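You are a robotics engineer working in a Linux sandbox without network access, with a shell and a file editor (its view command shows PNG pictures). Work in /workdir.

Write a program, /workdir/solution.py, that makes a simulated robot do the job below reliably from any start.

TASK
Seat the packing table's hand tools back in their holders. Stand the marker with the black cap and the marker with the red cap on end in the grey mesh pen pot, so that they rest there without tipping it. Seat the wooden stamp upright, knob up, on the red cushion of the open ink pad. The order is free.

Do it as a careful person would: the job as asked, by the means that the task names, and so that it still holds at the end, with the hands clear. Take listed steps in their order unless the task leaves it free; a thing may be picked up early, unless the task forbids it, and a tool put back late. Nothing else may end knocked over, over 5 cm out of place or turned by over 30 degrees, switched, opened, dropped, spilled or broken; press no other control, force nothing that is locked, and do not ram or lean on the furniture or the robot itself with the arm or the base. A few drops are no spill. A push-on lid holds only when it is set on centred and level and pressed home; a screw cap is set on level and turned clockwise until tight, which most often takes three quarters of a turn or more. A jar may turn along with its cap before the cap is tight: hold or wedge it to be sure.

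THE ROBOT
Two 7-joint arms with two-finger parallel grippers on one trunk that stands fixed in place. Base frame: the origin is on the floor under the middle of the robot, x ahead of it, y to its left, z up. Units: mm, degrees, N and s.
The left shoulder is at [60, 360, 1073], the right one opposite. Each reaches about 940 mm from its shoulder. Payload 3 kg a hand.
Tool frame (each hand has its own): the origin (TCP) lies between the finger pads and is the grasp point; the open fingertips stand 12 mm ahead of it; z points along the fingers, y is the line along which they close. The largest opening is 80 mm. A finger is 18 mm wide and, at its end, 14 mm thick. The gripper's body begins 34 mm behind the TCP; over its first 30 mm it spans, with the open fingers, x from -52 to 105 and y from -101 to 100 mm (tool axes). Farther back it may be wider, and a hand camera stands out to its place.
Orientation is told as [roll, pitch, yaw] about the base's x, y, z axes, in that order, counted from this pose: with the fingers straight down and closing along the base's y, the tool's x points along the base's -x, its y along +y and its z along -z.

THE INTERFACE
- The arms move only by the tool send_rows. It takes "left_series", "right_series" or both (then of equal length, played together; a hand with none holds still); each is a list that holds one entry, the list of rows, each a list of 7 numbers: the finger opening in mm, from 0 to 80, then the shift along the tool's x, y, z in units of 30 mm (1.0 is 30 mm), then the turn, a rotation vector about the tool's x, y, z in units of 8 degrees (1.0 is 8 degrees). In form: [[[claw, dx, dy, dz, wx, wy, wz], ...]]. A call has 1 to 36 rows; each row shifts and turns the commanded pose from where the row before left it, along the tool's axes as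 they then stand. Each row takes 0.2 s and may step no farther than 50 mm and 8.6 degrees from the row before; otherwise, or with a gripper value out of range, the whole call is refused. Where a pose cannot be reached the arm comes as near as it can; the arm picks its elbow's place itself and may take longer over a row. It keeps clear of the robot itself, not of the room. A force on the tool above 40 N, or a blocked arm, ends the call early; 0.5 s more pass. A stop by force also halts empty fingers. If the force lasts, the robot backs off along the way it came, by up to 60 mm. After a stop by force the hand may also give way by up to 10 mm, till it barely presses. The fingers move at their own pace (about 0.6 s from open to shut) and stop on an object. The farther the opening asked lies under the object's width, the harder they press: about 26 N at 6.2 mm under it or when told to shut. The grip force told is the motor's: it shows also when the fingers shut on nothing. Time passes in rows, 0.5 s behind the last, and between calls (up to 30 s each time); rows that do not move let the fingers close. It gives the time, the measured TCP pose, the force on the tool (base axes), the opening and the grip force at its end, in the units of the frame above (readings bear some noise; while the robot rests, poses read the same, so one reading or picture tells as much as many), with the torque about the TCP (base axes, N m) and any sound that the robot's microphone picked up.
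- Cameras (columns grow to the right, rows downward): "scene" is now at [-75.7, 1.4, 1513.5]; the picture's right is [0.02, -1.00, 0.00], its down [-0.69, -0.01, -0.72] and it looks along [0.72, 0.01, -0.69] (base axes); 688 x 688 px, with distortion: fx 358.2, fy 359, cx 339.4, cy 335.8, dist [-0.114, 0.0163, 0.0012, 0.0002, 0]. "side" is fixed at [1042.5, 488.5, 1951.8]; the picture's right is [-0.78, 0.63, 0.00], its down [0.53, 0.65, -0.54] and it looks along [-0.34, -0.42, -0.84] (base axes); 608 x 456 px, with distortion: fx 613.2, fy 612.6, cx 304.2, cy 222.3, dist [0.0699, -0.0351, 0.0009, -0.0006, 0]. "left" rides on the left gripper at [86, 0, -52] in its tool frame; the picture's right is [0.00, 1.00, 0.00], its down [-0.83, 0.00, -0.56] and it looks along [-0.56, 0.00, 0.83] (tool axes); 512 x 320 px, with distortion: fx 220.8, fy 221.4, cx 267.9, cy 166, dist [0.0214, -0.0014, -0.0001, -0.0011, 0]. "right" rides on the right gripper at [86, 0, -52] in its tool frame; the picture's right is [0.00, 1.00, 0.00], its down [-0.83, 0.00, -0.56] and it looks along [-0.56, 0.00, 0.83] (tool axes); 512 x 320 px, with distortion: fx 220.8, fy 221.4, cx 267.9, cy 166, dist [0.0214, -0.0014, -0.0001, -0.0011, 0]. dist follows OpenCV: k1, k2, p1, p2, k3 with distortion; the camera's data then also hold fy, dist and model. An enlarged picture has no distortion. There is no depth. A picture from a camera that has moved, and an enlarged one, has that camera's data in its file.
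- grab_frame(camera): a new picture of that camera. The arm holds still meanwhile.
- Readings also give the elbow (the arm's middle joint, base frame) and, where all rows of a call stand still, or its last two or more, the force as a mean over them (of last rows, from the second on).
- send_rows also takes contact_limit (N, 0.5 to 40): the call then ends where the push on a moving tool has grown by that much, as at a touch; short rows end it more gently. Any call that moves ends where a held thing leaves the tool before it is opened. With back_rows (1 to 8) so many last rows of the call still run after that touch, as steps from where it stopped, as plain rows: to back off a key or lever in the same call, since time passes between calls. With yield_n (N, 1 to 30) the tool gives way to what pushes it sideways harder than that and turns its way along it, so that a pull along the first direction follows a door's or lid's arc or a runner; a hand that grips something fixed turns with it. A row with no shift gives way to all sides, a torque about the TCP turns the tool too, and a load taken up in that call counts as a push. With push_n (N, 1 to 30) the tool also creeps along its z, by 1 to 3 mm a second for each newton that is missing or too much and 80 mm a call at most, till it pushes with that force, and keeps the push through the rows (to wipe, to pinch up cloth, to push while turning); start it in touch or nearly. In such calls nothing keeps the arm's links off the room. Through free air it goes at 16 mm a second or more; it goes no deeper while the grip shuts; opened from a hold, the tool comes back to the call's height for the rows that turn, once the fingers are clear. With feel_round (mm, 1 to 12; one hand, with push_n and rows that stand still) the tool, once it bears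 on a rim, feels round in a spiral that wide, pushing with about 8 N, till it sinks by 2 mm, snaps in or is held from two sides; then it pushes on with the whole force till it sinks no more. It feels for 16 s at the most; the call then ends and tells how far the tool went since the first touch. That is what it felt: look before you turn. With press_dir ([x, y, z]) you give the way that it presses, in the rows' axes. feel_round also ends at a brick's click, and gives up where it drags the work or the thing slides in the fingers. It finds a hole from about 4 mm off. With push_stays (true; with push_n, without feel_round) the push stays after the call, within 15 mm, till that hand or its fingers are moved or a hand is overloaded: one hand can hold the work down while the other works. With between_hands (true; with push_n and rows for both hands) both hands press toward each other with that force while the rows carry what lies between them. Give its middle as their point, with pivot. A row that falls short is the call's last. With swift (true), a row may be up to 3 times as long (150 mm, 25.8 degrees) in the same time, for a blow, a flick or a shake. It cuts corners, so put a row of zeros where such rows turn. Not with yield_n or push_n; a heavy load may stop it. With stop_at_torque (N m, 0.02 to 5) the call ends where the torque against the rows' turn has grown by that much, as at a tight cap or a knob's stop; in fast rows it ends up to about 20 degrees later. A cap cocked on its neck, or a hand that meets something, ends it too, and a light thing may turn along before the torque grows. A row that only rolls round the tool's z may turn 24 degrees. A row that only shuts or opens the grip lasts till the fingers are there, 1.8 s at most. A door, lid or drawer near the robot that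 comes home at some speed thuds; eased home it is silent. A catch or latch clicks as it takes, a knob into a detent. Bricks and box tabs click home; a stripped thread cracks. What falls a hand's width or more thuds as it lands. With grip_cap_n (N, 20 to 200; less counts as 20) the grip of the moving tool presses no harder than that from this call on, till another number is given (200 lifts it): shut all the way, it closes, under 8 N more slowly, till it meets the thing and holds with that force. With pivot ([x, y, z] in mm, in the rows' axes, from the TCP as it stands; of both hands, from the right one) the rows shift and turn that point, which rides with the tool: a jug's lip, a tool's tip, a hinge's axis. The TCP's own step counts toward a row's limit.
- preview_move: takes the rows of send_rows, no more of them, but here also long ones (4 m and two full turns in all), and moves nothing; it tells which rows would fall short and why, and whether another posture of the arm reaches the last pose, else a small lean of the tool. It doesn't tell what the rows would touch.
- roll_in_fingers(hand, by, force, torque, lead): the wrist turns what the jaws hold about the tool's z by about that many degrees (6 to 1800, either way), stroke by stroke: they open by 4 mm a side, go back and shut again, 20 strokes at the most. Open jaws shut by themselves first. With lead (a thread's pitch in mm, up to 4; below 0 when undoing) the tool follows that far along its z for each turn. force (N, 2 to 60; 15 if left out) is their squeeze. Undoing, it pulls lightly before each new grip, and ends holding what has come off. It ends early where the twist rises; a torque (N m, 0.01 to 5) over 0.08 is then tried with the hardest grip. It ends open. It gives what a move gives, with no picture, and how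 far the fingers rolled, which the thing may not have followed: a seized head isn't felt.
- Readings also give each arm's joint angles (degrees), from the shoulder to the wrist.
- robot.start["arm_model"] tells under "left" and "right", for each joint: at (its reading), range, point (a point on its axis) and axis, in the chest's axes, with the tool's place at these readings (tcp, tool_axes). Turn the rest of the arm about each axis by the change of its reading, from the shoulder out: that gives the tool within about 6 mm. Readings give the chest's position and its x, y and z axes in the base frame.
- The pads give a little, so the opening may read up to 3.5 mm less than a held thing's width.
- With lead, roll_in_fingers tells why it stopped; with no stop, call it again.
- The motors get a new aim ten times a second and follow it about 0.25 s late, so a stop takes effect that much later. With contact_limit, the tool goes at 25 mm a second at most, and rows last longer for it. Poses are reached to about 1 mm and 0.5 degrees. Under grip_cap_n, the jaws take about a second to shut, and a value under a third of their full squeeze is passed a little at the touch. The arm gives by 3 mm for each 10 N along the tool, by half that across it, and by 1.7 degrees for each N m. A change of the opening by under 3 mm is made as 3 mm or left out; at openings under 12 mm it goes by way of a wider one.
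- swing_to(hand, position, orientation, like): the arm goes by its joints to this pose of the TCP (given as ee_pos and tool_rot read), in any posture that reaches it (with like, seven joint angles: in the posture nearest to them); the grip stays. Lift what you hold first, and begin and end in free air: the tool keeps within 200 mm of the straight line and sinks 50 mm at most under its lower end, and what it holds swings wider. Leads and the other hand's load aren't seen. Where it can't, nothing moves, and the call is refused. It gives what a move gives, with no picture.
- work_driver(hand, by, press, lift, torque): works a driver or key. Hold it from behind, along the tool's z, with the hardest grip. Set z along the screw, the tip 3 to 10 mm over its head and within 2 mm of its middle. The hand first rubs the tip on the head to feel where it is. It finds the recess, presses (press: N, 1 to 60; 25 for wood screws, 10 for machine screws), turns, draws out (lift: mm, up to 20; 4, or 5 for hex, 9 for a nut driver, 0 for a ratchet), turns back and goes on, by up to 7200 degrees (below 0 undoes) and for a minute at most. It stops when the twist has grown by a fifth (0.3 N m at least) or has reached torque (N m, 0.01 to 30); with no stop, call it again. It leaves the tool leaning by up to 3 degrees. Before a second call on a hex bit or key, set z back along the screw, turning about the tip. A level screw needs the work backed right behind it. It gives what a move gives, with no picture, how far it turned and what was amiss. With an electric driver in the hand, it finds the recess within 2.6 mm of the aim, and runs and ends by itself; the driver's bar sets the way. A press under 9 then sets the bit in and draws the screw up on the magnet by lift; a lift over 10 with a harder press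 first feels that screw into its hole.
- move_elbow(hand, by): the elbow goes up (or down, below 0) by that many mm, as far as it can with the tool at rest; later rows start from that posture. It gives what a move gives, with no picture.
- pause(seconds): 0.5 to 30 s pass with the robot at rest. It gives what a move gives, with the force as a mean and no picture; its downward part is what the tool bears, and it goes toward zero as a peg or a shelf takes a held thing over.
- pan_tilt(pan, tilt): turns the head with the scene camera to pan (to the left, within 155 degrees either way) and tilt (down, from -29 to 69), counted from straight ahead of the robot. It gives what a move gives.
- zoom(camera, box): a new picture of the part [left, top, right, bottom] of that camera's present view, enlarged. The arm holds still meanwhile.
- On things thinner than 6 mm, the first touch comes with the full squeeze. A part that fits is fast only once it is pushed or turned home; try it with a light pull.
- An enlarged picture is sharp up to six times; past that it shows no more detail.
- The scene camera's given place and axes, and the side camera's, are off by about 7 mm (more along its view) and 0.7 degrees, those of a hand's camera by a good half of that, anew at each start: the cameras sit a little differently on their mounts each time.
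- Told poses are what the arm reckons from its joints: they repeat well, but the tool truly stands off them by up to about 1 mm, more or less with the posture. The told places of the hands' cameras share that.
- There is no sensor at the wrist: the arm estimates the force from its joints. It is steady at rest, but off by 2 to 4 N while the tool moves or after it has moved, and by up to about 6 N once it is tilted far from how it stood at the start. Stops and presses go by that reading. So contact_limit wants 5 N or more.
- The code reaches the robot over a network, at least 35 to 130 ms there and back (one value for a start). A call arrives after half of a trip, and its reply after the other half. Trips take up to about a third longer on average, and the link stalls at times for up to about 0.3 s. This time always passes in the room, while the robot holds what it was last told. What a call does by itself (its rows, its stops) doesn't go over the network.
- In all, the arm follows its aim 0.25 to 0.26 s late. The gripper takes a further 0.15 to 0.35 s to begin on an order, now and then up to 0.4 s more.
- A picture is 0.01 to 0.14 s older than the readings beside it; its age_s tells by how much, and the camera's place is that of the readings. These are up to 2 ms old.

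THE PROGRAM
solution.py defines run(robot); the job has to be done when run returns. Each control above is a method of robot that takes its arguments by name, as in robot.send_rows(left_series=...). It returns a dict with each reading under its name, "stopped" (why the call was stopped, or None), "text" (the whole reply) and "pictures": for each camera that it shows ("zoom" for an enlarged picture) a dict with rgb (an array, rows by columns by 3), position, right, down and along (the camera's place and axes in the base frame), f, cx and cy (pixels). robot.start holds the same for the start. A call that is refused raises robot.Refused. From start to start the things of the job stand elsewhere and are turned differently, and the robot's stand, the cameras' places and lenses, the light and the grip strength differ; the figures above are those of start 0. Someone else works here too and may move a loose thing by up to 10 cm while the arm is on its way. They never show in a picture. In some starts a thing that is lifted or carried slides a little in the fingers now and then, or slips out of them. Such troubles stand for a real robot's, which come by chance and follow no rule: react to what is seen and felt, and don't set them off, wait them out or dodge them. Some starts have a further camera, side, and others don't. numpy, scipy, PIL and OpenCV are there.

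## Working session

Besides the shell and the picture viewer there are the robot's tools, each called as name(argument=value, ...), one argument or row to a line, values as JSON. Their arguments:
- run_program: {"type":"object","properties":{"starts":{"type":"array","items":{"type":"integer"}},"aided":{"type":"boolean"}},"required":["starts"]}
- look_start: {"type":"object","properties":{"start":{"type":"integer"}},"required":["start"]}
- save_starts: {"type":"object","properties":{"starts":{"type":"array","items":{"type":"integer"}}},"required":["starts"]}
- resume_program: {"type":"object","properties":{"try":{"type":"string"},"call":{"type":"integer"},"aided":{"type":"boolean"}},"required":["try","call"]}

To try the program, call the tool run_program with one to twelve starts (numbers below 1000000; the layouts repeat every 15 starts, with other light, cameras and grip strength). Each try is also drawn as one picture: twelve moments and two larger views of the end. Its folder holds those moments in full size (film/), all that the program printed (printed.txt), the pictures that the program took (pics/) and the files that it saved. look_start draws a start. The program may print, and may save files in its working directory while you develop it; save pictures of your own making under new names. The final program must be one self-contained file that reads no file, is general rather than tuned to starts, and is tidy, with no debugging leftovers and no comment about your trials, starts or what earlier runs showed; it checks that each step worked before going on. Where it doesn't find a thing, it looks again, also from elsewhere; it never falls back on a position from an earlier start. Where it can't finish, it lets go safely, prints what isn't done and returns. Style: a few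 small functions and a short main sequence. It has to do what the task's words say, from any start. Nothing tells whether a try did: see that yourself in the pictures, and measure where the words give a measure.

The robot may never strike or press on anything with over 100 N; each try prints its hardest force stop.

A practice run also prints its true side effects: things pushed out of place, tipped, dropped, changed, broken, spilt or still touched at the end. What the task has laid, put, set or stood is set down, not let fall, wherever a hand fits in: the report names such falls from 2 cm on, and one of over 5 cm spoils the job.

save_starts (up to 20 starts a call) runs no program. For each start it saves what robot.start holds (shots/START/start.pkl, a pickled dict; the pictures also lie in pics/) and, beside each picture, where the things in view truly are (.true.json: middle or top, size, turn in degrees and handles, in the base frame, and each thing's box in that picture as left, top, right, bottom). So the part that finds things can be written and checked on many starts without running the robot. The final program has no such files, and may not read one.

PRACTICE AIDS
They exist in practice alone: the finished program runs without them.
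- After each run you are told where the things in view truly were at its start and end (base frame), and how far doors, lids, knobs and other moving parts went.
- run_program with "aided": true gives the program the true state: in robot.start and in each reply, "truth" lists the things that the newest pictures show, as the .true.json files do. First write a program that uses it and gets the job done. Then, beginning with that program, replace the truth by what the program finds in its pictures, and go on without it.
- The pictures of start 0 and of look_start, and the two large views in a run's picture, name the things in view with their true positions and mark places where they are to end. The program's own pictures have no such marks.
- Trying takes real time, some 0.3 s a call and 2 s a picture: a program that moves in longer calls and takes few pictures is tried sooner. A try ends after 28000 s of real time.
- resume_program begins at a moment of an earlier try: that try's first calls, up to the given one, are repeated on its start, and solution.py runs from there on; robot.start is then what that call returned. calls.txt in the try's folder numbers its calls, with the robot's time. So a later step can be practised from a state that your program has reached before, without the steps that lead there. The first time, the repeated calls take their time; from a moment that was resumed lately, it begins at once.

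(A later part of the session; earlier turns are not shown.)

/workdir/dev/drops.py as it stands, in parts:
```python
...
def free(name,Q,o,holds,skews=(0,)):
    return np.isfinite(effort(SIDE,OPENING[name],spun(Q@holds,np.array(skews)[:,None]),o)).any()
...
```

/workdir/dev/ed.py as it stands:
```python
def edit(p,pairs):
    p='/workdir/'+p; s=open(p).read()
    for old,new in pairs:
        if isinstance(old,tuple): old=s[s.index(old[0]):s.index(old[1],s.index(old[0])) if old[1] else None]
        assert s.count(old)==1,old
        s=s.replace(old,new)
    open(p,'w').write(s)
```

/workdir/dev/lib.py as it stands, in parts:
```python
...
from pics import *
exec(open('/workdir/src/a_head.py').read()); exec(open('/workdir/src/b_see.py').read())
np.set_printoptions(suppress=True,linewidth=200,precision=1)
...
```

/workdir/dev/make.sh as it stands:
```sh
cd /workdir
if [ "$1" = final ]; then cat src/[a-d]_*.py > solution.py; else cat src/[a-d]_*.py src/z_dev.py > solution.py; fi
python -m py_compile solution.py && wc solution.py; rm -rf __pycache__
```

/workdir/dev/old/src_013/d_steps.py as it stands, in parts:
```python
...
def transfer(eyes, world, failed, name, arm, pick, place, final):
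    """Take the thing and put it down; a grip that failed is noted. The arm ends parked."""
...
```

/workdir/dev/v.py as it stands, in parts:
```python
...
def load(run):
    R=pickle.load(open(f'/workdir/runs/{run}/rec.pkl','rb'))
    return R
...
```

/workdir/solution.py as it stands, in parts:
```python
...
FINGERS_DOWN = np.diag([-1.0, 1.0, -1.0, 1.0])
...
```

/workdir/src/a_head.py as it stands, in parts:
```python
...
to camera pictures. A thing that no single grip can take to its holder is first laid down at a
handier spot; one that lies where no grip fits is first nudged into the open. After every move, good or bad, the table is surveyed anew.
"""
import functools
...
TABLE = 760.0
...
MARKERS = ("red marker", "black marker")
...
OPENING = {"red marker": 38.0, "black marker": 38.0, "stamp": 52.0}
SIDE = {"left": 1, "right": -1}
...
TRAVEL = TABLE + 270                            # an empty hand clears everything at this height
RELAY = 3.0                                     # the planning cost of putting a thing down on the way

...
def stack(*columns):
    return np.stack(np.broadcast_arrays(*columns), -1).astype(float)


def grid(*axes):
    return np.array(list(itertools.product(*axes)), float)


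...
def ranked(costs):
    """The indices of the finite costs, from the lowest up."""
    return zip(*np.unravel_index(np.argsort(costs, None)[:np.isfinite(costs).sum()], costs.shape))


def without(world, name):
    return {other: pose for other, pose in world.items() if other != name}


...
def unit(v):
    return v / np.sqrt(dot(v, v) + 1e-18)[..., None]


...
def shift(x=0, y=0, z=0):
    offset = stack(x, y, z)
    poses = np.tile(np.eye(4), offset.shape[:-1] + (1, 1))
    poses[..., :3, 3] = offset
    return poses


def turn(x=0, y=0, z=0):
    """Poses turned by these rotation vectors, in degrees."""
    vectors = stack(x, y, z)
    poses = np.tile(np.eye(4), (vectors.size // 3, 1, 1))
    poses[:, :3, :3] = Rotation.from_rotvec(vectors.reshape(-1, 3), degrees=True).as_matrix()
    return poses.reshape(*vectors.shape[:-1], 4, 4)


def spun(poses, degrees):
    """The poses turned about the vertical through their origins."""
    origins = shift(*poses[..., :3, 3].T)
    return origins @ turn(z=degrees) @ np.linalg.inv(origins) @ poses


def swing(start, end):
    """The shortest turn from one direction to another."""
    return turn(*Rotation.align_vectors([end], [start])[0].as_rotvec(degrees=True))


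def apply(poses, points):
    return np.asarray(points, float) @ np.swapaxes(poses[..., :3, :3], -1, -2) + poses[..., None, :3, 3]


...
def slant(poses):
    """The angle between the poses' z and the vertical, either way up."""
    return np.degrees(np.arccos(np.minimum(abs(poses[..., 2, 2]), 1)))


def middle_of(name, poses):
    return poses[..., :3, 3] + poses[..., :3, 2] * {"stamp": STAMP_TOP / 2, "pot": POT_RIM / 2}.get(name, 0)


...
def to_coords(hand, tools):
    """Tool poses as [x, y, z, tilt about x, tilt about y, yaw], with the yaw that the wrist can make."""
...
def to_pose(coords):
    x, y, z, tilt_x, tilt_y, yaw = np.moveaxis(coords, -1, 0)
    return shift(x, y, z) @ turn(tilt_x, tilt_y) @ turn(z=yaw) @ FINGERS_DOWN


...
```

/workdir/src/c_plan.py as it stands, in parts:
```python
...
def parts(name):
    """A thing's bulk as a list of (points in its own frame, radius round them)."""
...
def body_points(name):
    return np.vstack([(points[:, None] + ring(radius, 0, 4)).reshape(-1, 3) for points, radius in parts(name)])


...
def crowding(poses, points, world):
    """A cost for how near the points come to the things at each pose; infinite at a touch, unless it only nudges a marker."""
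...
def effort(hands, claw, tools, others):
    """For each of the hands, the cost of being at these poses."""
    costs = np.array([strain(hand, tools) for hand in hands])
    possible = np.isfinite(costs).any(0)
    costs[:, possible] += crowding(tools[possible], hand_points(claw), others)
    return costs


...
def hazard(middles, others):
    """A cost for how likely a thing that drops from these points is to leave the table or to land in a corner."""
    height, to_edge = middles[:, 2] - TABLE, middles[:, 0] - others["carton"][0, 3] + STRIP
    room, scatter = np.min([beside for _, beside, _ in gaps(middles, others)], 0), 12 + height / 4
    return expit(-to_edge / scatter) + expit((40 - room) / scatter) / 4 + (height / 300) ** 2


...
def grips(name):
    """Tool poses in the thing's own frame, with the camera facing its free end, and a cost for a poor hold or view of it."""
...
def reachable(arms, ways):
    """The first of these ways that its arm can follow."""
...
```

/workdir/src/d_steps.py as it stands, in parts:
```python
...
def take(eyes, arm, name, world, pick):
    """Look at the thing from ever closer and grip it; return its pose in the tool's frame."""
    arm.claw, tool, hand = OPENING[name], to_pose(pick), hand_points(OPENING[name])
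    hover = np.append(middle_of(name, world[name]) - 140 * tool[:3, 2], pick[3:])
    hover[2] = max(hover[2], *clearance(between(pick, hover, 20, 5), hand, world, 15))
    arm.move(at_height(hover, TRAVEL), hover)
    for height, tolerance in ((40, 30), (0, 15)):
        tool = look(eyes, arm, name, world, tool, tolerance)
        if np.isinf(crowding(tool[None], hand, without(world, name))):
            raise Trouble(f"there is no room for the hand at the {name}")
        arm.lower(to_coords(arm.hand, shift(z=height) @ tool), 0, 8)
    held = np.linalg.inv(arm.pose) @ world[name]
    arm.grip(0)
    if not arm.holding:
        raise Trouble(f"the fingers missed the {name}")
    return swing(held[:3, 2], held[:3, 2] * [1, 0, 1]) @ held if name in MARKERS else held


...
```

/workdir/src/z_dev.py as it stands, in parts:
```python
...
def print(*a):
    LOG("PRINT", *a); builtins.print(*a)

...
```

```bash
cd /workdir/dev; ls; cat ed.py; cat nud.py; cat drops.py; cat pl.py; diff old/src_013/c_plan.py ../src/c_plan.py | head -150
```

```text
a.png
aided_007.py
b.png
base.py
c.png
cal.pkl
cal.py
col.py
cover.py
dims.py
drops.pkl
drops.py
ed.py
exp_neck.py
explore1.py
h.py
h2.py
h3.py
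hand.py
held.pkl
held_set.py
last.py
layouts.py
lib.py
m0.png
m12.png
m18.png
m6.png
make.sh
nud.py
old
pics.py
pl.py
rec.py
sheet.py
slips.py
stats.py
stuck.py
summ.py
swing.py
t1.py
t10.py
t2.py
t3.py
t4.py
t5.py
t6.py
t7.py
t8.py
t9.py
v.py
ways.py
def edit(p,pairs):
    p='/workdir/'+p; s=open(p).read()
    for old,new in pairs:
        if isinstance(old,tuple): old=s[s.index(old[0]):s.index(old[1],s.index(old[0])) if old[1] else None]
        assert s.count(old)==1,old
        s=s.replace(old,new)
    open(p,'w').write(s)
from drops import *
R=[r for r in pickle.load(open('drops.pkl','rb')) if r[1]=='stuck']
def one(r):
    n,k,Q,o,h=r; t=time.time(); w=next(nudges(n,{**o,n:Q},[]),None)
    if w is None: return None,False,time.time()-t
    d=unit((w[2]-w[1])[:3]); return w,free(n,shift(*65*d)@Q,o,grips(n)[0]),time.time()-t
from multiprocessing import Pool
with Pool(2) as P: W=P.map(one,R)
print(len(R),'no nudge',sum(w is None for w,*_ in W),'freed',sum(f for _,f,_ in W),'time',np.mean([t for *_,t in W]))
def pix(p,c): return (int((c[1]+200-p[1])*0.6),int((c[0]+200-p[0])*0.6))
ims=[]
for (n,k,Q,o,h),(w,f,_) in sorted(zip(R,W),key=lambda a:a[1][1])[:32]:
    im=np.full((220,240,3),255,np.uint8); c=Q[:3,3]
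    for name,pose in {**o,n:Q}.items():
        for pts,r in parts(name):
            cv2.polylines(im,[cv2.convexHull(np.array([pix(p,c) for p in apply(pose,pts)],np.int32))],True,(0,0,255) if name==n else (150,150,150),max(1,int(2*r*0.6)))
    if w: cv2.arrowedLine(im,pix(w[1],c),pix(w[2],c),(255,0,0),2)
    cv2.putText(im,f'h{h:.0f} x{c[0]:.0f} {f}',(5,210),0,.5,(0,0,0)); cv2.rectangle(im,(0,0),(239,219),(0,0,0)); ims.append(im)
while len(ims)%8: ims.append(ims[0]*0)
cv2.imwrite('a.png',np.vstack([np.hstack(ims[i:i+8]) for i in range(0,len(ims),8)]))
from pl import *
import pickle
def samples(s):
    WAYS.clear(); solve(layout(s)); rnd=np.random.default_rng(s); out=[]
    for name,o,held,way,st in WAYS:
        fine=np.vstack([between(a,b,8,1.6)[1:] for a,b in itertools.pairwise([st,*way])])
        for c in fine[rnd.integers(len(fine),size=40)]:
            P=to_pose(c)@held; m=middle_of(name,P); h=m[2]-TABLE; up=slant(P)<25
            if name in MARKERS and up and distance(P,o['pot'])<30: out.append((name,'pot',None,None,h)); continue
            for _ in range(50):
                if name in MARKERS:
                    sg=8+h*(0.38 if up else 0.17); yaw=rnd.uniform(0,360) if up else heading(P[:3,2])+rnd.normal(0,8+h/5); R=RESTS[name]
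                else:
                    fall=h-38; tip=rnd.random()<fall/120; sg=(25 if tip else 4)+fall*.25; yaw=rnd.uniform(0,360); R=RESTS[name][int(tip)]
                xy=m[:2]+rnd.normal(0,sg,2); Q=shift(*xy,TABLE)@turn(z=yaw)@R; Q[:2,3]-=middle_of(name,Q)[:2]-xy
                pts=apply(Q,body_points(name)); g=[b.min() for n,b,a in gaps(pts,{k:v for k,v in o.items() if k in('pot','carton')})]
                if name=='stamp' and tip and min(b.min() for n,b,a in gaps(pts,{'pad':o['pad']}))<0: Q[2,3]+=12
                if g[0 if list(o).index('pot')<list(o).index('carton') else -1]>-6 and pts[:,0].max()<o['carton'][0,3]+5: break
            out.append((name,'off' if xy[0]<o['carton'][0,3]-STRIP+3 else 'table',Q,o,h))
    return out
def free(name,Q,o,holds,skews=(0,)):
    return np.isfinite(effort(SIDE,OPENING[name],spun(Q@holds,np.array(skews)[:,None]),o)).any()
def judge(s):
    return [(n,k if k!='table' else ('ok' if free(n,Q,o,grips(n)[0]) else 'stuck'),Q,o,h) for n,k,Q,o,h in samples(s)]
if __name__=='__main__':
    from multiprocessing import Pool
    from collections import Counter
    with Pool(2) as P: R=sum(P.map(judge,range(15)),[])
    pickle.dump(R,open('drops.pkl','wb'))
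    for kind in (['stamp'],MARKERS):
        c=Counter(k for n,k,*_ in R if n in kind); t=sum(c.values()); print(kind,{k:round(100*v/t,1) for k,v in c.items()})
import os; os.environ['OMP_NUM_THREADS']='1'; os.environ['OPENBLAS_NUM_THREADS']='1'
import sys,time
from layouts import load
for f in 'a_head b_see c_plan d_steps'.split(): exec(compile(open(f'/workdir/src/{f}.py').read(),f,'exec'))
np.set_printoptions(suppress=True,linewidth=200,precision=0)
CART={(674,253): (865, -330), (694,279): (915, -280), (688,280): (865, -280), (675,225): (865, -330), (707,267): (815, -330), (619,246): (815, -330), (654,219): (865, -380), (661,279): (865, -330),
                (736,255): (865, -330), (687,236): (865, -330), (703,225): (865, -330), (665,278): (865, -330), (728,282): (865, -280), (767,196): (865, -380), (747,260): (915, -330)}
def layout(s):
    w={}; ms=list(MARKERS)
    for t in load(s):
        n=t['name']
        if n=='marker pen': w[ms.pop()]=shift(*t['centre'])@turn(z=t['yaw'])@turn(y=90)
        elif n=='inspection stamp': w['stamp']=shift(*t['centre'][:2],TABLE)@turn(z=t['yaw'])
        elif n=='pen pot' and 'top' in t: w['pot']=shift(*t['top'][:2],TABLE)
        elif n=='ink pad' and 'top' in t:
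            w['pad']=shift(*t['top'][:2],TABLE)@turn(z=t['yaw']); w['carton']=shift(*CART[tuple(int(v) for v in t['top'][:2])],TABLE)
    return w
WAYS=[]
class FakeArm:
    def __init__(s,h): s.hand=h
    def reaches(s,way): return True
def solve(w,verbose=True):
    arms={h:FakeArm(h) for h in SIDE}; out=[]; n=0
    for _ in range(9):
        t=time.time(); st=next_step(arms,w,{k:[] for k in HOLDER})
        if not st: break
        name,arm,grip,place,final=st; n+=1
        pick=to_pose(grip); held=np.linalg.inv(pick)@w[name]
        if name in MARKERS: held=swing(held[:3,2],held[:3,2]*[1,0,1])@held
        grip=np.linalg.inv(held); o=without(w,name); P=to_pose(place)
        way=route(arm.hand,name,o,held,to_coords(arm.hand,pick),place); WAYS.append((name,dict(o),held,way,to_coords(arm.hand,pick)))
        room=25/crowding(np.array([pick,P]),hand_points(OPENING[name]),o)
        out.append(f"   {name:12s} {arm.hand:5s} {final} {to_coords(arm.hand,pick)} -> {place} strain {strain(arm.hand,pick):.1f} {strain(arm.hand,P):.1f} way {strain(arm.hand,to_pose(way)).max():.1f} room {room} edge {(way[1:-1,0]-w['carton'][0,3]+285).min():.0f} z {way[:,2].mean()-TABLE:.0f}/{way[:,2].max()-TABLE:.0f} t={time.time()-t:.1f}")
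        w[name]=P@np.linalg.inv(grip)
    return all(in_holder(k,w) for k in HOLDER),n,out
def one(s):
    ok,n,out=solve(layout(s)); return f'layout {s} {ok} {n}\n'+'\n'.join(out)
if __name__=='__main__':
    from multiprocessing import Pool
    with Pool(2) as P:
        for t in P.imap(one,eval(sys.argv[1])): print(t,flush=True)
24,30c24,26
< def opening(name):
<     return 38.0 if name in MARKERS else 52.0
< 
< 
< def hand_points(name):
<     """Points on the hand that is opened for this thing, on its camera and wherever its wrist may be."""
<     inner, across = opening(name) / 2, np.linspace(-103, 103, 9)
---
> def hand_points(claw):
>     """Points on the hand at this opening, on its camera and wherever its wrist may be."""
>     inner, across = claw / 2, np.linspace(-103, 103, 9)
75c71
< def effort(hands, name, tools, others):
---
> def effort(hands, claw, tools, others):
79c75
<     costs[:, possible] += crowding(tools[possible], hand_points(name), others)
---
>     costs[:, possible] += crowding(tools[possible], hand_points(claw), others)
83,95c79,114
< def route(hand, start, end, points, others):
<     """A low way from above the start to above the end, round tall things if it can, that keeps these points clear."""
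<     line, swerves = between(start, end, 25, 5), np.array([0, -40, 40, -80, 80, -120, 120, -160])
<     ways, index = np.tile(line, (len(swerves), 1, 1)), np.arange(len(line))
<     ways[..., 0] += np.outer(swerves, np.sin(np.pi * index / index[-1]))
<     ways[:, 1:-1, 2] = TABLE
<     placed = apply(to_pose(ways), points)
<     lifts = [np.where(beside < np.minimum(2 + 8 * index, 25)[:, None], 20 - above, 0) for _, beside, above in gaps(placed, others)]
<     needed = ways[..., 2] + np.max([TABLE + 25 - placed[..., 2], *lifts], (0, -1))
<     ways[..., 2] = (needed[:, None] - 20 * np.maximum(abs(index - index[:, None]) - 1, 0)).max(-1)
<     overhang = np.maximum(others["carton"][0, 3] - 190 - ways[..., 0], 0)
<     costs = (ways[..., 2] + overhang ** 2 / 60 + 10 * np.minimum(strain(hand, to_pose(ways)), 99)).sum(1) + abs(swerves) * 1.5
<     return ways[costs.argmin()]
---
> def clearance(coords, points, others, margin):
>     """The lowest heights for a tool at these coordinates that keep these points off the table and the things."""
>     placed = apply(to_pose(coords), points)
>     lifts = [np.where(beside < margin, 20 - above, -np.inf) for _, beside, above in gaps(placed, others)]
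>     return coords[:, 2] + functools.reduce(np.maximum, lifts, TABLE + 25 - placed[..., 2]).max(-1)
> 
> 
> def hazard(middles, others):
>     """A cost for how likely a thing that drops from these points is to leave the table or to land in a corner."""
>     height, to_edge = middles[:, 2] - TABLE, middles[:, 0] - others["carton"][0, 3] + STRIP
>     room, scatter = np.min([beside for _, beside, _ in gaps(middles, others)], 0), 12 + height / 4
>     return expit(-to_edge / scatter) + expit((40 - room) / scatter) / 4 + (height / 300) ** 2
> 
> 
> def route(hand, name, others, held, start, end):
>     """The way from above the start to above the end on which a drop of the held thing would do the least harm."""
>     attitudes = between(start, end, np.inf, 13.9)[:, 3:]
>     x, y, turned = goal = *np.round((end - start)[:2] / 24).astype(int), len(attitudes) - 1
>     cells = grid(range(min(x, 0) - 5, max(x, 0) + 6), range(min(y, 0) - 5, max(y, 0) + 6), range(turned + 1))
>     first, last = (abs(cells - cell).sum(1).argmin() for cell in (0, goal))
>     nodes = np.column_stack([start[:2] + 24 * cells[:, :2], np.zeros(len(cells)), attitudes[cells[:, 2].astype(int)]])
>     nodes[last] = end
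>     points = np.vstack([hand_points(OPENING[name]), apply(held, body_points(name))])
>     nodes[:, 2] = clearance(nodes, points, others, np.minimum(2 + 8 * abs(cells).max(1, keepdims=True), 16))
>     tools = to_pose(nodes)
>     costs = hazard(middle_of(name, tools @ held), others) + np.minimum(strain(hand, tools), 999) / 50
>     a, b = KDTree(cells).query_pairs(1, np.inf, output_type="ndarray").T
>     lengths = np.linalg.norm((nodes[a] - nodes[b]) / [35, 35, 35, 7, 7, 7], axis=1) + 0.1
>     graph = csr_matrix((lengths * (costs[a] + costs[b]), (a, b)), (len(cells), len(cells)))
>     _, onward = dijkstra(graph, directed=False, indices=last, return_predecessors=True)
>     path = [first]
>     while path[-1] != last:
>         path.append(onward[path[-1]])
>     way = nodes[path]
>     way[:, 2] = maximum_filter1d(way[:, 2], 3)
>     return way
113,114c132,133
<         side, lean = grid(range(0, 360, 15), (0, 15, 30, 45, 50, 90)).T
<         return shift(z=KNOB) @ turn(z=side) @ turn(y=-lean) @ FINGERS_DOWN @ shift(z=-1), 0 * lean
---
>         side, lean = grid(range(0, 360, 15), (15, 30, 45, 50, 90)).T
>         return shift(z=NECK) @ turn(z=side) @ turn(y=-lean) @ FINGERS_DOWN @ shift(z=-3), 0 * lean
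143c162
< def transfers(name, world, failed):
---
> def transfers(name, world, used):
146c165
<     Each is (hand, tool coordinates at the pick and at the place, whether it ends in the holder).
---
>     Each is (hand, tool coordinates at the start and at the end, "seat" or "lay"). Grips that were used before cost more.
147a167,170
>     def price(tools):
>         repeats = sum((abs(tools - tool) < [0.2, 0.2, 0.2, 15]).all((-2, -1)) for tool in used)
>         return effort(SIDE, OPENING[name], tools, others) + np.where(repeats < 2, 2.5 * repeats, np.inf)
> 
150,155c173,174
<     skews = np.array([[0], [30], [-30]])                                # the closing fingers turn a marker into line
<     picks, places = spun(world[name] @ holds, skews), np.vstack([goals, stops]) @ holds[:, None]
<     taking = effort(SIDE, name, picks, others) + abs(skews) / 6         # by hand, skew and grip
<     taking += sum(4 * (abs(picks - pick) < [0.2, 0.2, 0.2, 15]).all((2, 3)) for pick in failed)
<     picks = picks[taking.argmin(1), np.arange(len(holds))]
<     placing = effort(SIDE, name, places, others)                        # by hand, grip and target
---
>     picks, places = spun(world[name] @ holds[:, None], SKEWS), np.vstack([goals, stops]) @ holds[:, None]
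>     taking, placing = price(picks) + abs(SKEWS) / 6, price(places)      # by hand, grip and skew or target
161,178c180,211
<     starts, ends = (np.array([to_coords(hand, tools) for hand, tools in zip(SIDE, both)]) for both in (picks, [places] * 2))
<     travel = abs(ends - starts[:, :, None]) @ [0.001, 0.001, 0, 0, 0, 0.003]
<     costs = taking.min(1)[..., None] + travel + placing + onward
<     for index in np.argsort(costs, None)[:np.isfinite(costs).sum()]:
<         hand, hold, target = np.unravel_index(index, costs.shape)
<         yield list(SIDE)[hand], starts[hand, hold], ends[hand, hold, target], target < len(goals)
< 
< 
< def plan(arms, name, world, failed):
<     """The best transfer of the thing that an arm can follow."""
<     tried = []
<     for hand, pick, place, final in transfers(name, world, failed):
<         trial = np.append(pick, place)
<         if not any((abs(trial - other) < 12).all() for other in tried):
<             if arms[hand].reaches([at_height(pick, TRAVEL), pick, at_height(place, place[2] + 120), place]):
<                 return arms[hand], pick, place, final
<             tried.append(trial)
<         if len(tried) == 30:
---
>     starts, ends = (np.array([to_coords(hand, tools) for hand in SIDE]) for tools in (picks, places))
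>     starts = np.take_along_axis(starts, taking.argmin(2)[..., None, None], 2)
>     travel = abs(ends - starts) @ [0.001, 0.001, 0, 0, 0, 0.003]
>     for hand, hold, target in ranked(taking.min(2, keepdims=True) + travel + placing + onward):
>         yield list(SIDE)[hand], starts[hand, hold, 0], ends[hand, hold, target], "seat" if target < len(goals) else "lay"
> 
> 
> def nudges(name, world, used):
>     """Ways to push the thing with the shut fingers to where a grip fits, best first, each in the form of a transfer."""
>     random, others, pose = np.random.default_rng(len(used)), without(world, name), world[name]
>     spot, bearing, runup, push, tilt_x, tilt_y, yaw = random.uniform((-1, 0, 18, 15, -35, -35, 0), (1, 2 * np.pi, 50, 70, 35, 35, 360), (40000, 7)).T
>     along, offset = stack(np.cos(bearing), np.sin(bearing), 0), np.outer(spot, pose[:3, 2]) * (60 if name in MARKERS else 30)
>     x, y, _ = (middle_of(name, pose) + offset).T
>     tools = to_pose(stack(x, y, TABLE + 15 + np.hypot(tilt_x, tilt_y) / 7, tilt_x, tilt_y, yaw))
>     starts, ends = (shift(*(mm * along.T)) @ tools for mm in (-runup, push - 20))
>     lever = np.cross(offset, along)[:, 2] / 40      # a push beside the middle turns the thing more and shifts it less
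>     pushed = shift(*(push / (1 + lever ** 2) * along.T)) @ spun(pose, np.degrees(push / 40 * lever / (1 + lever ** 2)))
>     costs = effort(SIDE, 0, starts, world) / 2 + 50 * hazard(middle_of(name, pushed), others)
>     for way in np.argsort(costs.min(0))[:300]:
>         ...
> 
> 
> def reachable(arms, ways):
>     """The first of these ways that its arm can follow."""
>     refused = []
>     for hand, start, end, aim in ways:
>         trial = np.append(start, end)
>         if not any((abs(trial - other) < 12).all() for other in refused):
>             if arms[hand].reaches([at_height(start, TRAVEL), start, at_height(end, end[2] + 120), end]):
>                 return arms[hand], start, end, aim
```

```bash
cd /workdir/dev; cat > /tmp/e.py <<'EOF'
import sys; sys.path.insert(0,'/workdir/dev')
from ed import edit
edit('src/a_head.py',[
("origins = shift(*poses[..., :3, 3].T)","origins = shift(*np.moveaxis(poses[..., :3, 3], -1, 0))"),
("RELAY = 3.0  ","SKEWS = np.array([0, 30, -30])                  # closing fingers turn a lying thing into line with them\nRELAY = 3.0  "),
("""handier spot; one that lies where no grip fits is first nudged into the open. After every move, good or bad, the table is surveyed anew.""",
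"""handier spot; one that lies where no grip fits is first nudged into the open. After every move,
good or bad, the table is surveyed anew."""),
])
edit('src/c_plan.py',[
(("def nudges(","def reachable("),'''def nudges(name, world, used):
    """Ways to push the thing with the shut fingers to where a grip fits, best first, each in the form of a transfer."""
    others, pose, holds = without(world, name), world[name], grips(name)[0][:, None]
    ranges = [(-1, 1), (0, 2 * np.pi), (18, 50), (15, 70), (-35, 35), (-35, 35), (0, 360)]
    spot, bearing, runup, push, *attitude = np.random.default_rng(len(used)).uniform(*np.transpose(ranges), (30000, 7)).T
    along, offset = stack(np.cos(bearing), np.sin(bearing), 0), np.outer(spot, pose[:3, 2]) * (60 if name in MARKERS else 30)
    x, y, _ = (middle_of(name, pose) + offset).T
    tools = to_pose(stack(x, y, TABLE + 15 + np.hypot(*attitude[:2]) / 7, *attitude))
    starts, ends = (shift(*(mm * along.T)) @ tools for mm in (-runup, push - 20))
    lever = np.cross(offset, along)[:, 2] / 40      # a push beside the middle turns the thing more and shifts it less
    slide = push / (1 + lever ** 2)
    pushed = shift(*(slide * along.T)) @ spun(pose, np.degrees(slide * lever / 40))
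    costs = (effort(SIDE, 0, starts, world) + effort(SIDE, 0, ends, others)) / 2 + 50 * hazard(middle_of(name, pushed), others)
    costs += np.where(crowding(pose[None], body_points(name), {}) > -1, 0, 0)
    rated = []
    for hand, way in itertools.islice(ranked(costs), 200):
        regrip = effort(SIDE, OPENING[name], spun(pushed[way] @ holds, SKEWS), others) + abs(SKEWS) / 6
        rated.append((costs[hand, way] + min(regrip.min(), 20), list(SIDE)[hand], way))
    for _, hand, way in sorted(rated):
        yield hand, to_coords(hand, starts[way]), to_coords(hand, ends[way]), "nudge"


'''),
("    costs += np.where(crowding(pose[None], body_points(name), {}) > -1, 0, 0)\n",""),
])
edit('src/d_steps.py',[
("    return swing(held[:3, 2], held[:3, 2] * [1, 0, 1]) @ held if name in MARKERS else held","    return swing(held[:3, 2], held[:3, 2] * [1, 0, 1]) @ held"),
])
EOF
python /tmp/e.py; sed -i 's/skews=(0,))/skews=(0,30,-30))/' drops.py; time python pl.py 'range(15)' | grep -c True;  python pl.py 'range(3)'; time python drops.py
```

```text
15
layout 0 True 3
   stamp        right seat [ 782. -481.  803.    2.  -30.    3.] -> [673. 252. 817.  25. -16.  58.] strain 0.1 1.7 way 1.6 room [55. 43.] edge 34 z 80/106 t=1.9
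   black marker right seat [ 639. -111.  776.   43.   12.  -75.] -> [740.  60. 880. -23. -39. -30.] strain 1.7 0.5 way 1.7 room [36. 15.] edge 83 z 133/227 t=1.1
   red marker   right seat [ 690. -230.  776.  -10.  -39.  165.] -> [707.  55. 880.  13. -48.  15.] strain 0.6 0.8 way 0.8 room [60. 15.] edge 110 z 128/270 t=1.5
layout 1 True 4
   black marker left  seat [ 706.  169.  776.    9.  -44. -169.] -> [863.  58. 880. -23. -39. -30.] strain 0.5 0.5 way 1.0 room [20. 15.] edge 100 z 123/227 t=1.3
   stamp        right lay [ 837. -307.  803.   -3.  -30.   -5.] -> [740. -40. 803.  -0. -30.  -0.] strain 0.1 0.1 way 0.1 room [50. 59.] edge 135 z 66/66 t=1.9
   stamp        left  seat [740. -40. 803.  -0. -15.  -0.] -> [693. 279. 817.   2. -15.   9.] strain 0.1 0.0 way 0.0 room [56. 60.] edge 86 z 68/73 t=1.5
   red marker   left  seat [ 674. -129.  776.  -20.  -40. -207.] -> [830.  57. 880. -12. -43. -15.] strain 0.8 0.5 way 0.6 room [60. 15.] edge 68 z 127/271 t=1.0
layout 2 True 4
   stamp        right lay [ 649. -442.  803.   15.    1.   93.] -> [691. -81. 803.  15.  -0.  90.] strain 0.0 0.0 way 0.0 room [60. 60.] edge 93 z 73/80 t=2.0
   stamp        left  seat [690. -80. 803.   4. -14.  15.] -> [688. 281. 817. -15.   2. -99.] strain 0.0 0.0 way 0.0 room [56. 60.] edge 110 z 74/81 t=2.3
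   black marker right seat [618. 115. 776. -32. -24. 126.] -> [796.  47. 880.  43. -25.  60.] strain 1.1 0.8 way 0.9 room [30. 16.] edge 38 z 104/227 t=1.2
   red marker   right seat [ 666. -234.  776.  -25.  -37.  146.] -> [760.  51. 880.  12. -43.  15.] strain 0.5 0.5 way 0.5 room [60. 15.] edge 86 z 125/270 t=1.6
['stamp'] {'ok': 96.6, 'off': 0.3, 'stuck': 3.0}
('red marker', 'black marker') {'ok': 94.0, 'stuck': 2.8, 'pot': 2.6, 'off': 0.6}
real	0m43.291s
user	1m16.876s
sys	0m2.028s

real	0m52.255s
user	1m38.702s
sys	0m2.195s
```

```bash
cd /workdir/dev; cat > nud.py <<'EOF'
from drops import *
R=[r for r in pickle.load(open('drops.pkl','rb')) if r[1]=='stuck']
def push_sim(n,Q,a,b):
    # quasi-static point push on a capsule
    half,rad=(67.5,9) if n in MARKERS else (38,15); c=middle_of(n,Q)[:2].copy(); u=unit(Q[:2,2]) if slant(Q)>40 else None; c0=c.copy(); th=0
    if u is None: u=unit(Q[:2,0]); half=29
    rho=half/1.7
    for p in np.linspace(a[:2],b[:2],120):
        s=np.clip((p-c)@u,-half+rad,half-rad); q=c+s*u; d=q-p; pen=rad+11-np.linalg.norm(d)
        if pen>0:
            nn=unit(d); r=q-c; m=r[0]*nn[1]-r[1]*nn[0]; k=pen/(1+m*m/rho**2); c+=k*nn; dth=k*m/rho**2; th+=dth
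            u=np.array([[np.cos(dth),-np.sin(dth)],[np.sin(dth),np.cos(dth)]])@u
    return shift(*c,0)@turn(z=np.degrees(th))@shift(*-c0,0)@Q
def one(r):
    n,k,Q,o,h=r; t=time.time(); used=[]; first=None
    for i in range(3):
        w=next(nudges(n,{**o,n:Q},used),None)
        if w is None: return first,False,time.time()-t,Q,i
        first=first or w; used.append(0); Q=push_sim(n,Q,w[1],w[2])
        if free(n,Q,o,grips(n)[0]): return first,True,(time.time()-t)/(i+1),Q,i+1
    return first,False,(time.time()-t)/3,Q,3
from multiprocessing import Pool
from collections import Counter
with Pool(2) as P: W=P.map(one,R)
print(len(R),Counter((f,i) for _,f,_,_,i in W),'time',np.mean([w[2] for w in W]))
def pix(p,c): return (int((c[1]+200-p[1])*0.6),int((c[0]+200-p[0])*0.6))
ims=[]
for (n,k,Q,o,h),(w,f,_,Q2,i) in sorted(zip(R,W),key=lambda a:a[1][1])[:40]:
    im=np.full((220,240,3),255,np.uint8); c=Q[:3,3]
    for name,pose,col in [(k,v,(150,150,150)) for k,v in o.items()]+[(n,Q2,(0,200,0)),(n,Q,(0,0,255))]:
        for pts,r in parts(name):
            cv2.polylines(im,[cv2.convexHull(np.array([pix(p,c) for p in apply(pose,pts)],np.int32))],True,col,max(1,int(2*r*0.6)))
    if w: cv2.arrowedLine(im,pix(w[1],c),pix(w[2],c),(255,0,0),2)
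    cv2.putText(im,f'h{h:.0f} x{c[0]:.0f} {f} {i}',(5,210),0,.5,(0,0,0)); cv2.rectangle(im,(0,0),(239,219),(0,0,0)); ims.append(im)
while len(ims)%8: ims.append(ims[0]*0)
cv2.imwrite('a.png',np.vstack([np.hstack(ims[i:i+8]) for i in range(0,len(ims),8)]))
EOF
time python nud.py
```

```text
68 Counter({(True, 1): 44, (False, 0): 7, (False, 1): 6, (False, 3): 5, (True, 2): 4, (False, 2): 2}) time 1.915580186773749
real	1m20.862s
user	2m28.613s
sys	0m1.468s
```

View /workdir/dev/a.png

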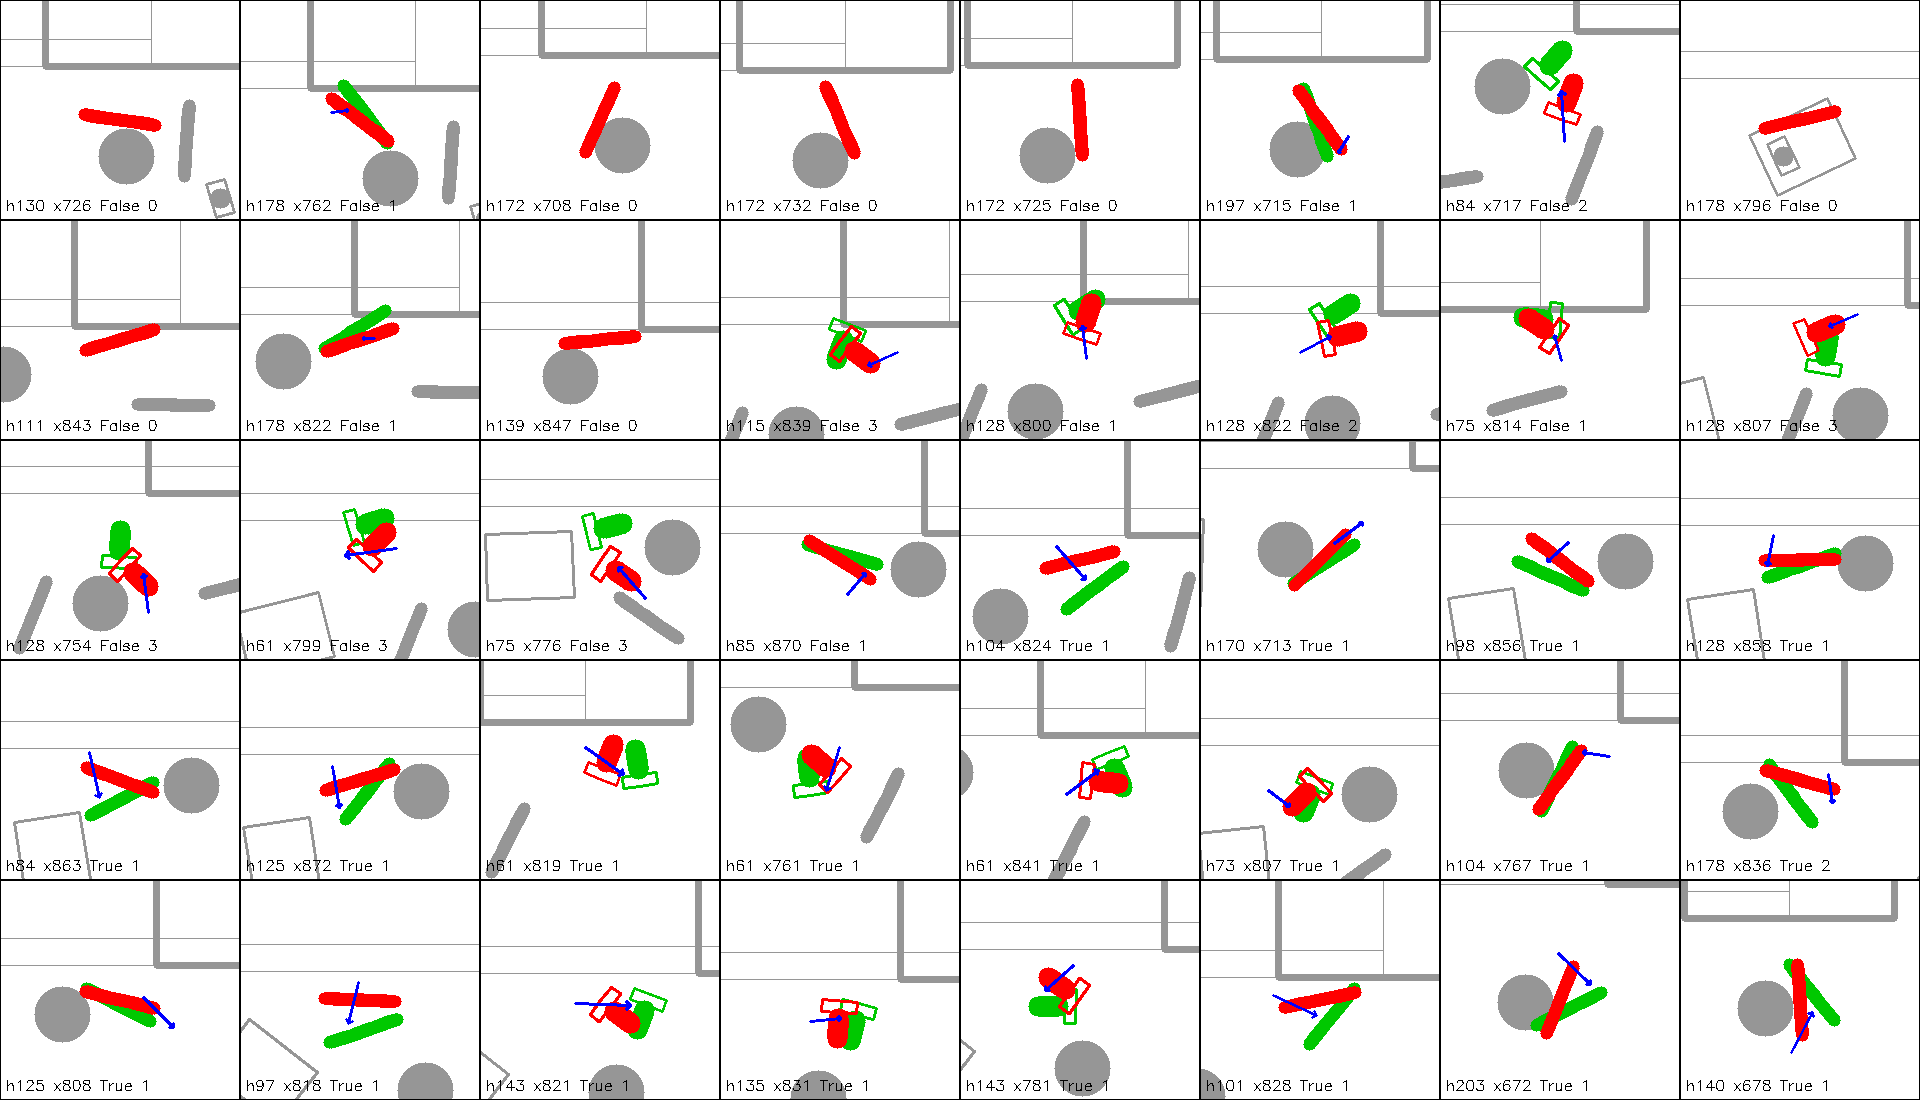

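```bash
cd /workdir/dev; cat > /tmp/e.py <<'EOF'
import sys; sys.path.insert(0,'/workdir/dev')
from ed import edit
edit('src/c_plan.py',[
("side, lean = grid(range(0, 360, 15), (15, 30, 45, 50, 90)).T","side, lean = np.vstack([grid(range(0, 360, 15), (15, 30, 45, 50)), grid(range(0, 360, 90), (70, 90, 110, -70, -90, -110))]).T"),
("@ FINGERS_DOWN @ shift(z=-3), 0 * lean","@ FINGERS_DOWN @ shift(z=-3), 0 * lean"),
])
EOF
python /tmp/e.py; python drops.py; python nud.py
```

```text
['stamp'] {'ok': 98.6, 'off': 0.3, 'stuck': 1.1}
('red marker', 'black marker') {'ok': 94.0, 'stuck': 2.8, 'pot': 2.6, 'off': 0.6}
50 Counter({(True, 1): 30, (False, 0): 7, (False, 1): 6, (True, 2): 4, (False, 2): 2, (False, 3): 1}) time 2.240619966983795
```

View /workdir/dev/a.png

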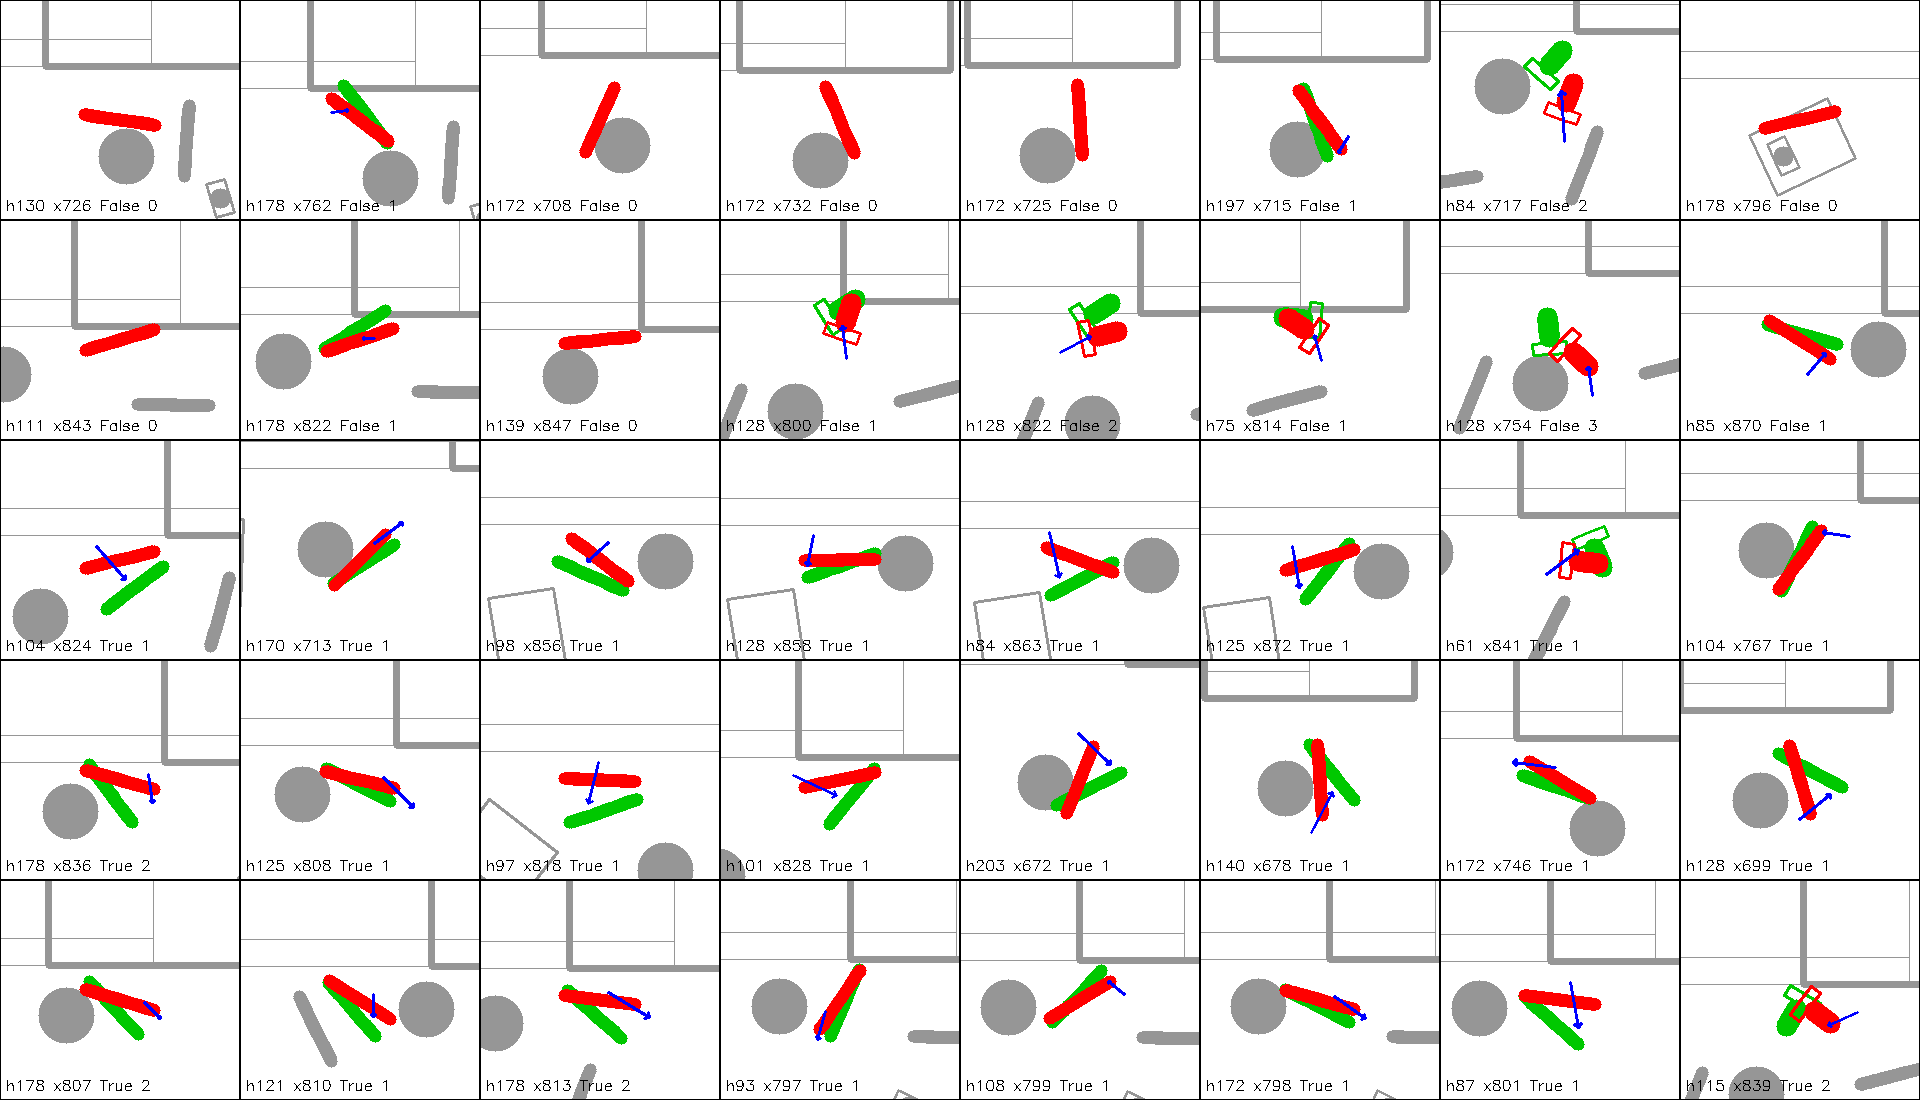

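```bash
cd /workdir; sh dev/make.sh; cat dev/slips.py; cat dev/last.py; cat dev/v.py
```

```text
  976  6264 48872 solution.py
import re,glob,sys,numpy as np
np.set_printoptions(suppress=True,linewidth=200,precision=0)
for f in sorted(glob.glob('/workdir/runs/'+sys.argv[1]+'/log.txt')):
    L=open(f).read().split('\n'); out=[]; name=None
    for i,l in enumerate(L):
        m=re.match(r'PRINT STEP (.*?) (left|right) (final|relay)',l)
        if m: name=m.group(1); kind=m.group(3); g=None; continue
        m=re.match(r'\s+send_rows (\w+) (\d+) (\d*) t ([\d.]+) (\[.*?\]) (\[.*?\]) w ([\d.]+) \[.*?\] (.*)',l)
        if not m or not name: continue
        n,t,p,w=int(m.group(2)),float(m.group(4)),np.array(eval(m.group(5))),float(m.group(7))
        if g is None and n==1 and w<32: g=(t,p,w,eval(m.group(6))); 
        elif g and g!='x' and w<5:
            row=re.search(r'row (\d+)',m.group(8))
            after=next(eval(s[7:s.index(' real')].replace('np.float64','')) for s in L[i:] if s.startswith('SURVEY'))
            a=after.get(name)
            out.append(f"  SLIP {name:12s} {kind} w {g[2]} pitch {g[3][1]:.0f} dt {t-g[0]:.1f} row {row and row.group(1)}/{n} from {g[1]} at {p} -> {a}"); g='x'
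        elif g and g!='x' and w>36: out.append(f"  ok   {name:12s} {kind} w {g[2]} pitch {g[3][1]:.0f} dt {t-g[0]:.1f}"); g='x'
    if any('SLIP' in o for o in out) : print(f.split('/')[3]); print('\n'.join(out))
    else: print(f.split('/')[3],'no slips in',len(out))
from v import *
ims=[]
for run in sys.argv[1:]:
    R=load(run)
    r=[r for r in R if r['camera']=='scene' and 550<r['picture']['f']<750][-1]
    ims.append((pc(r)['rgb'][120:520],run))
sheet(ims,2,800,470)
from lib import *
def load(run):
    R=pickle.load(open(f'/workdir/runs/{run}/rec.pkl','rb'))
    return R
def pc(r):
    p=dict(r['picture']); p['rgb']=cv2.imdecode(p['rgb'],1); p['log']=np.log(p['rgb'].astype(np.float32)+12); return p
def show(r,label=''):
    p=pc(r); im=p['rgb'].copy()
    for f in r['fits']:
        draw(p,f['name'],f['pose'],im); label+=f" {f['name'][:5]} {f['score']:.2f}"
    return im,label
if __name__=='__main__':
    ims=[]
    for a in sys.argv[1:]:
        run,ids=a.split(':'); R=load(run)
        for i in eval('['+ids+']'): ims.append(show(R[i],f'{run[4:]} #{i}'))
    sheet(ims,3,600,375)
```

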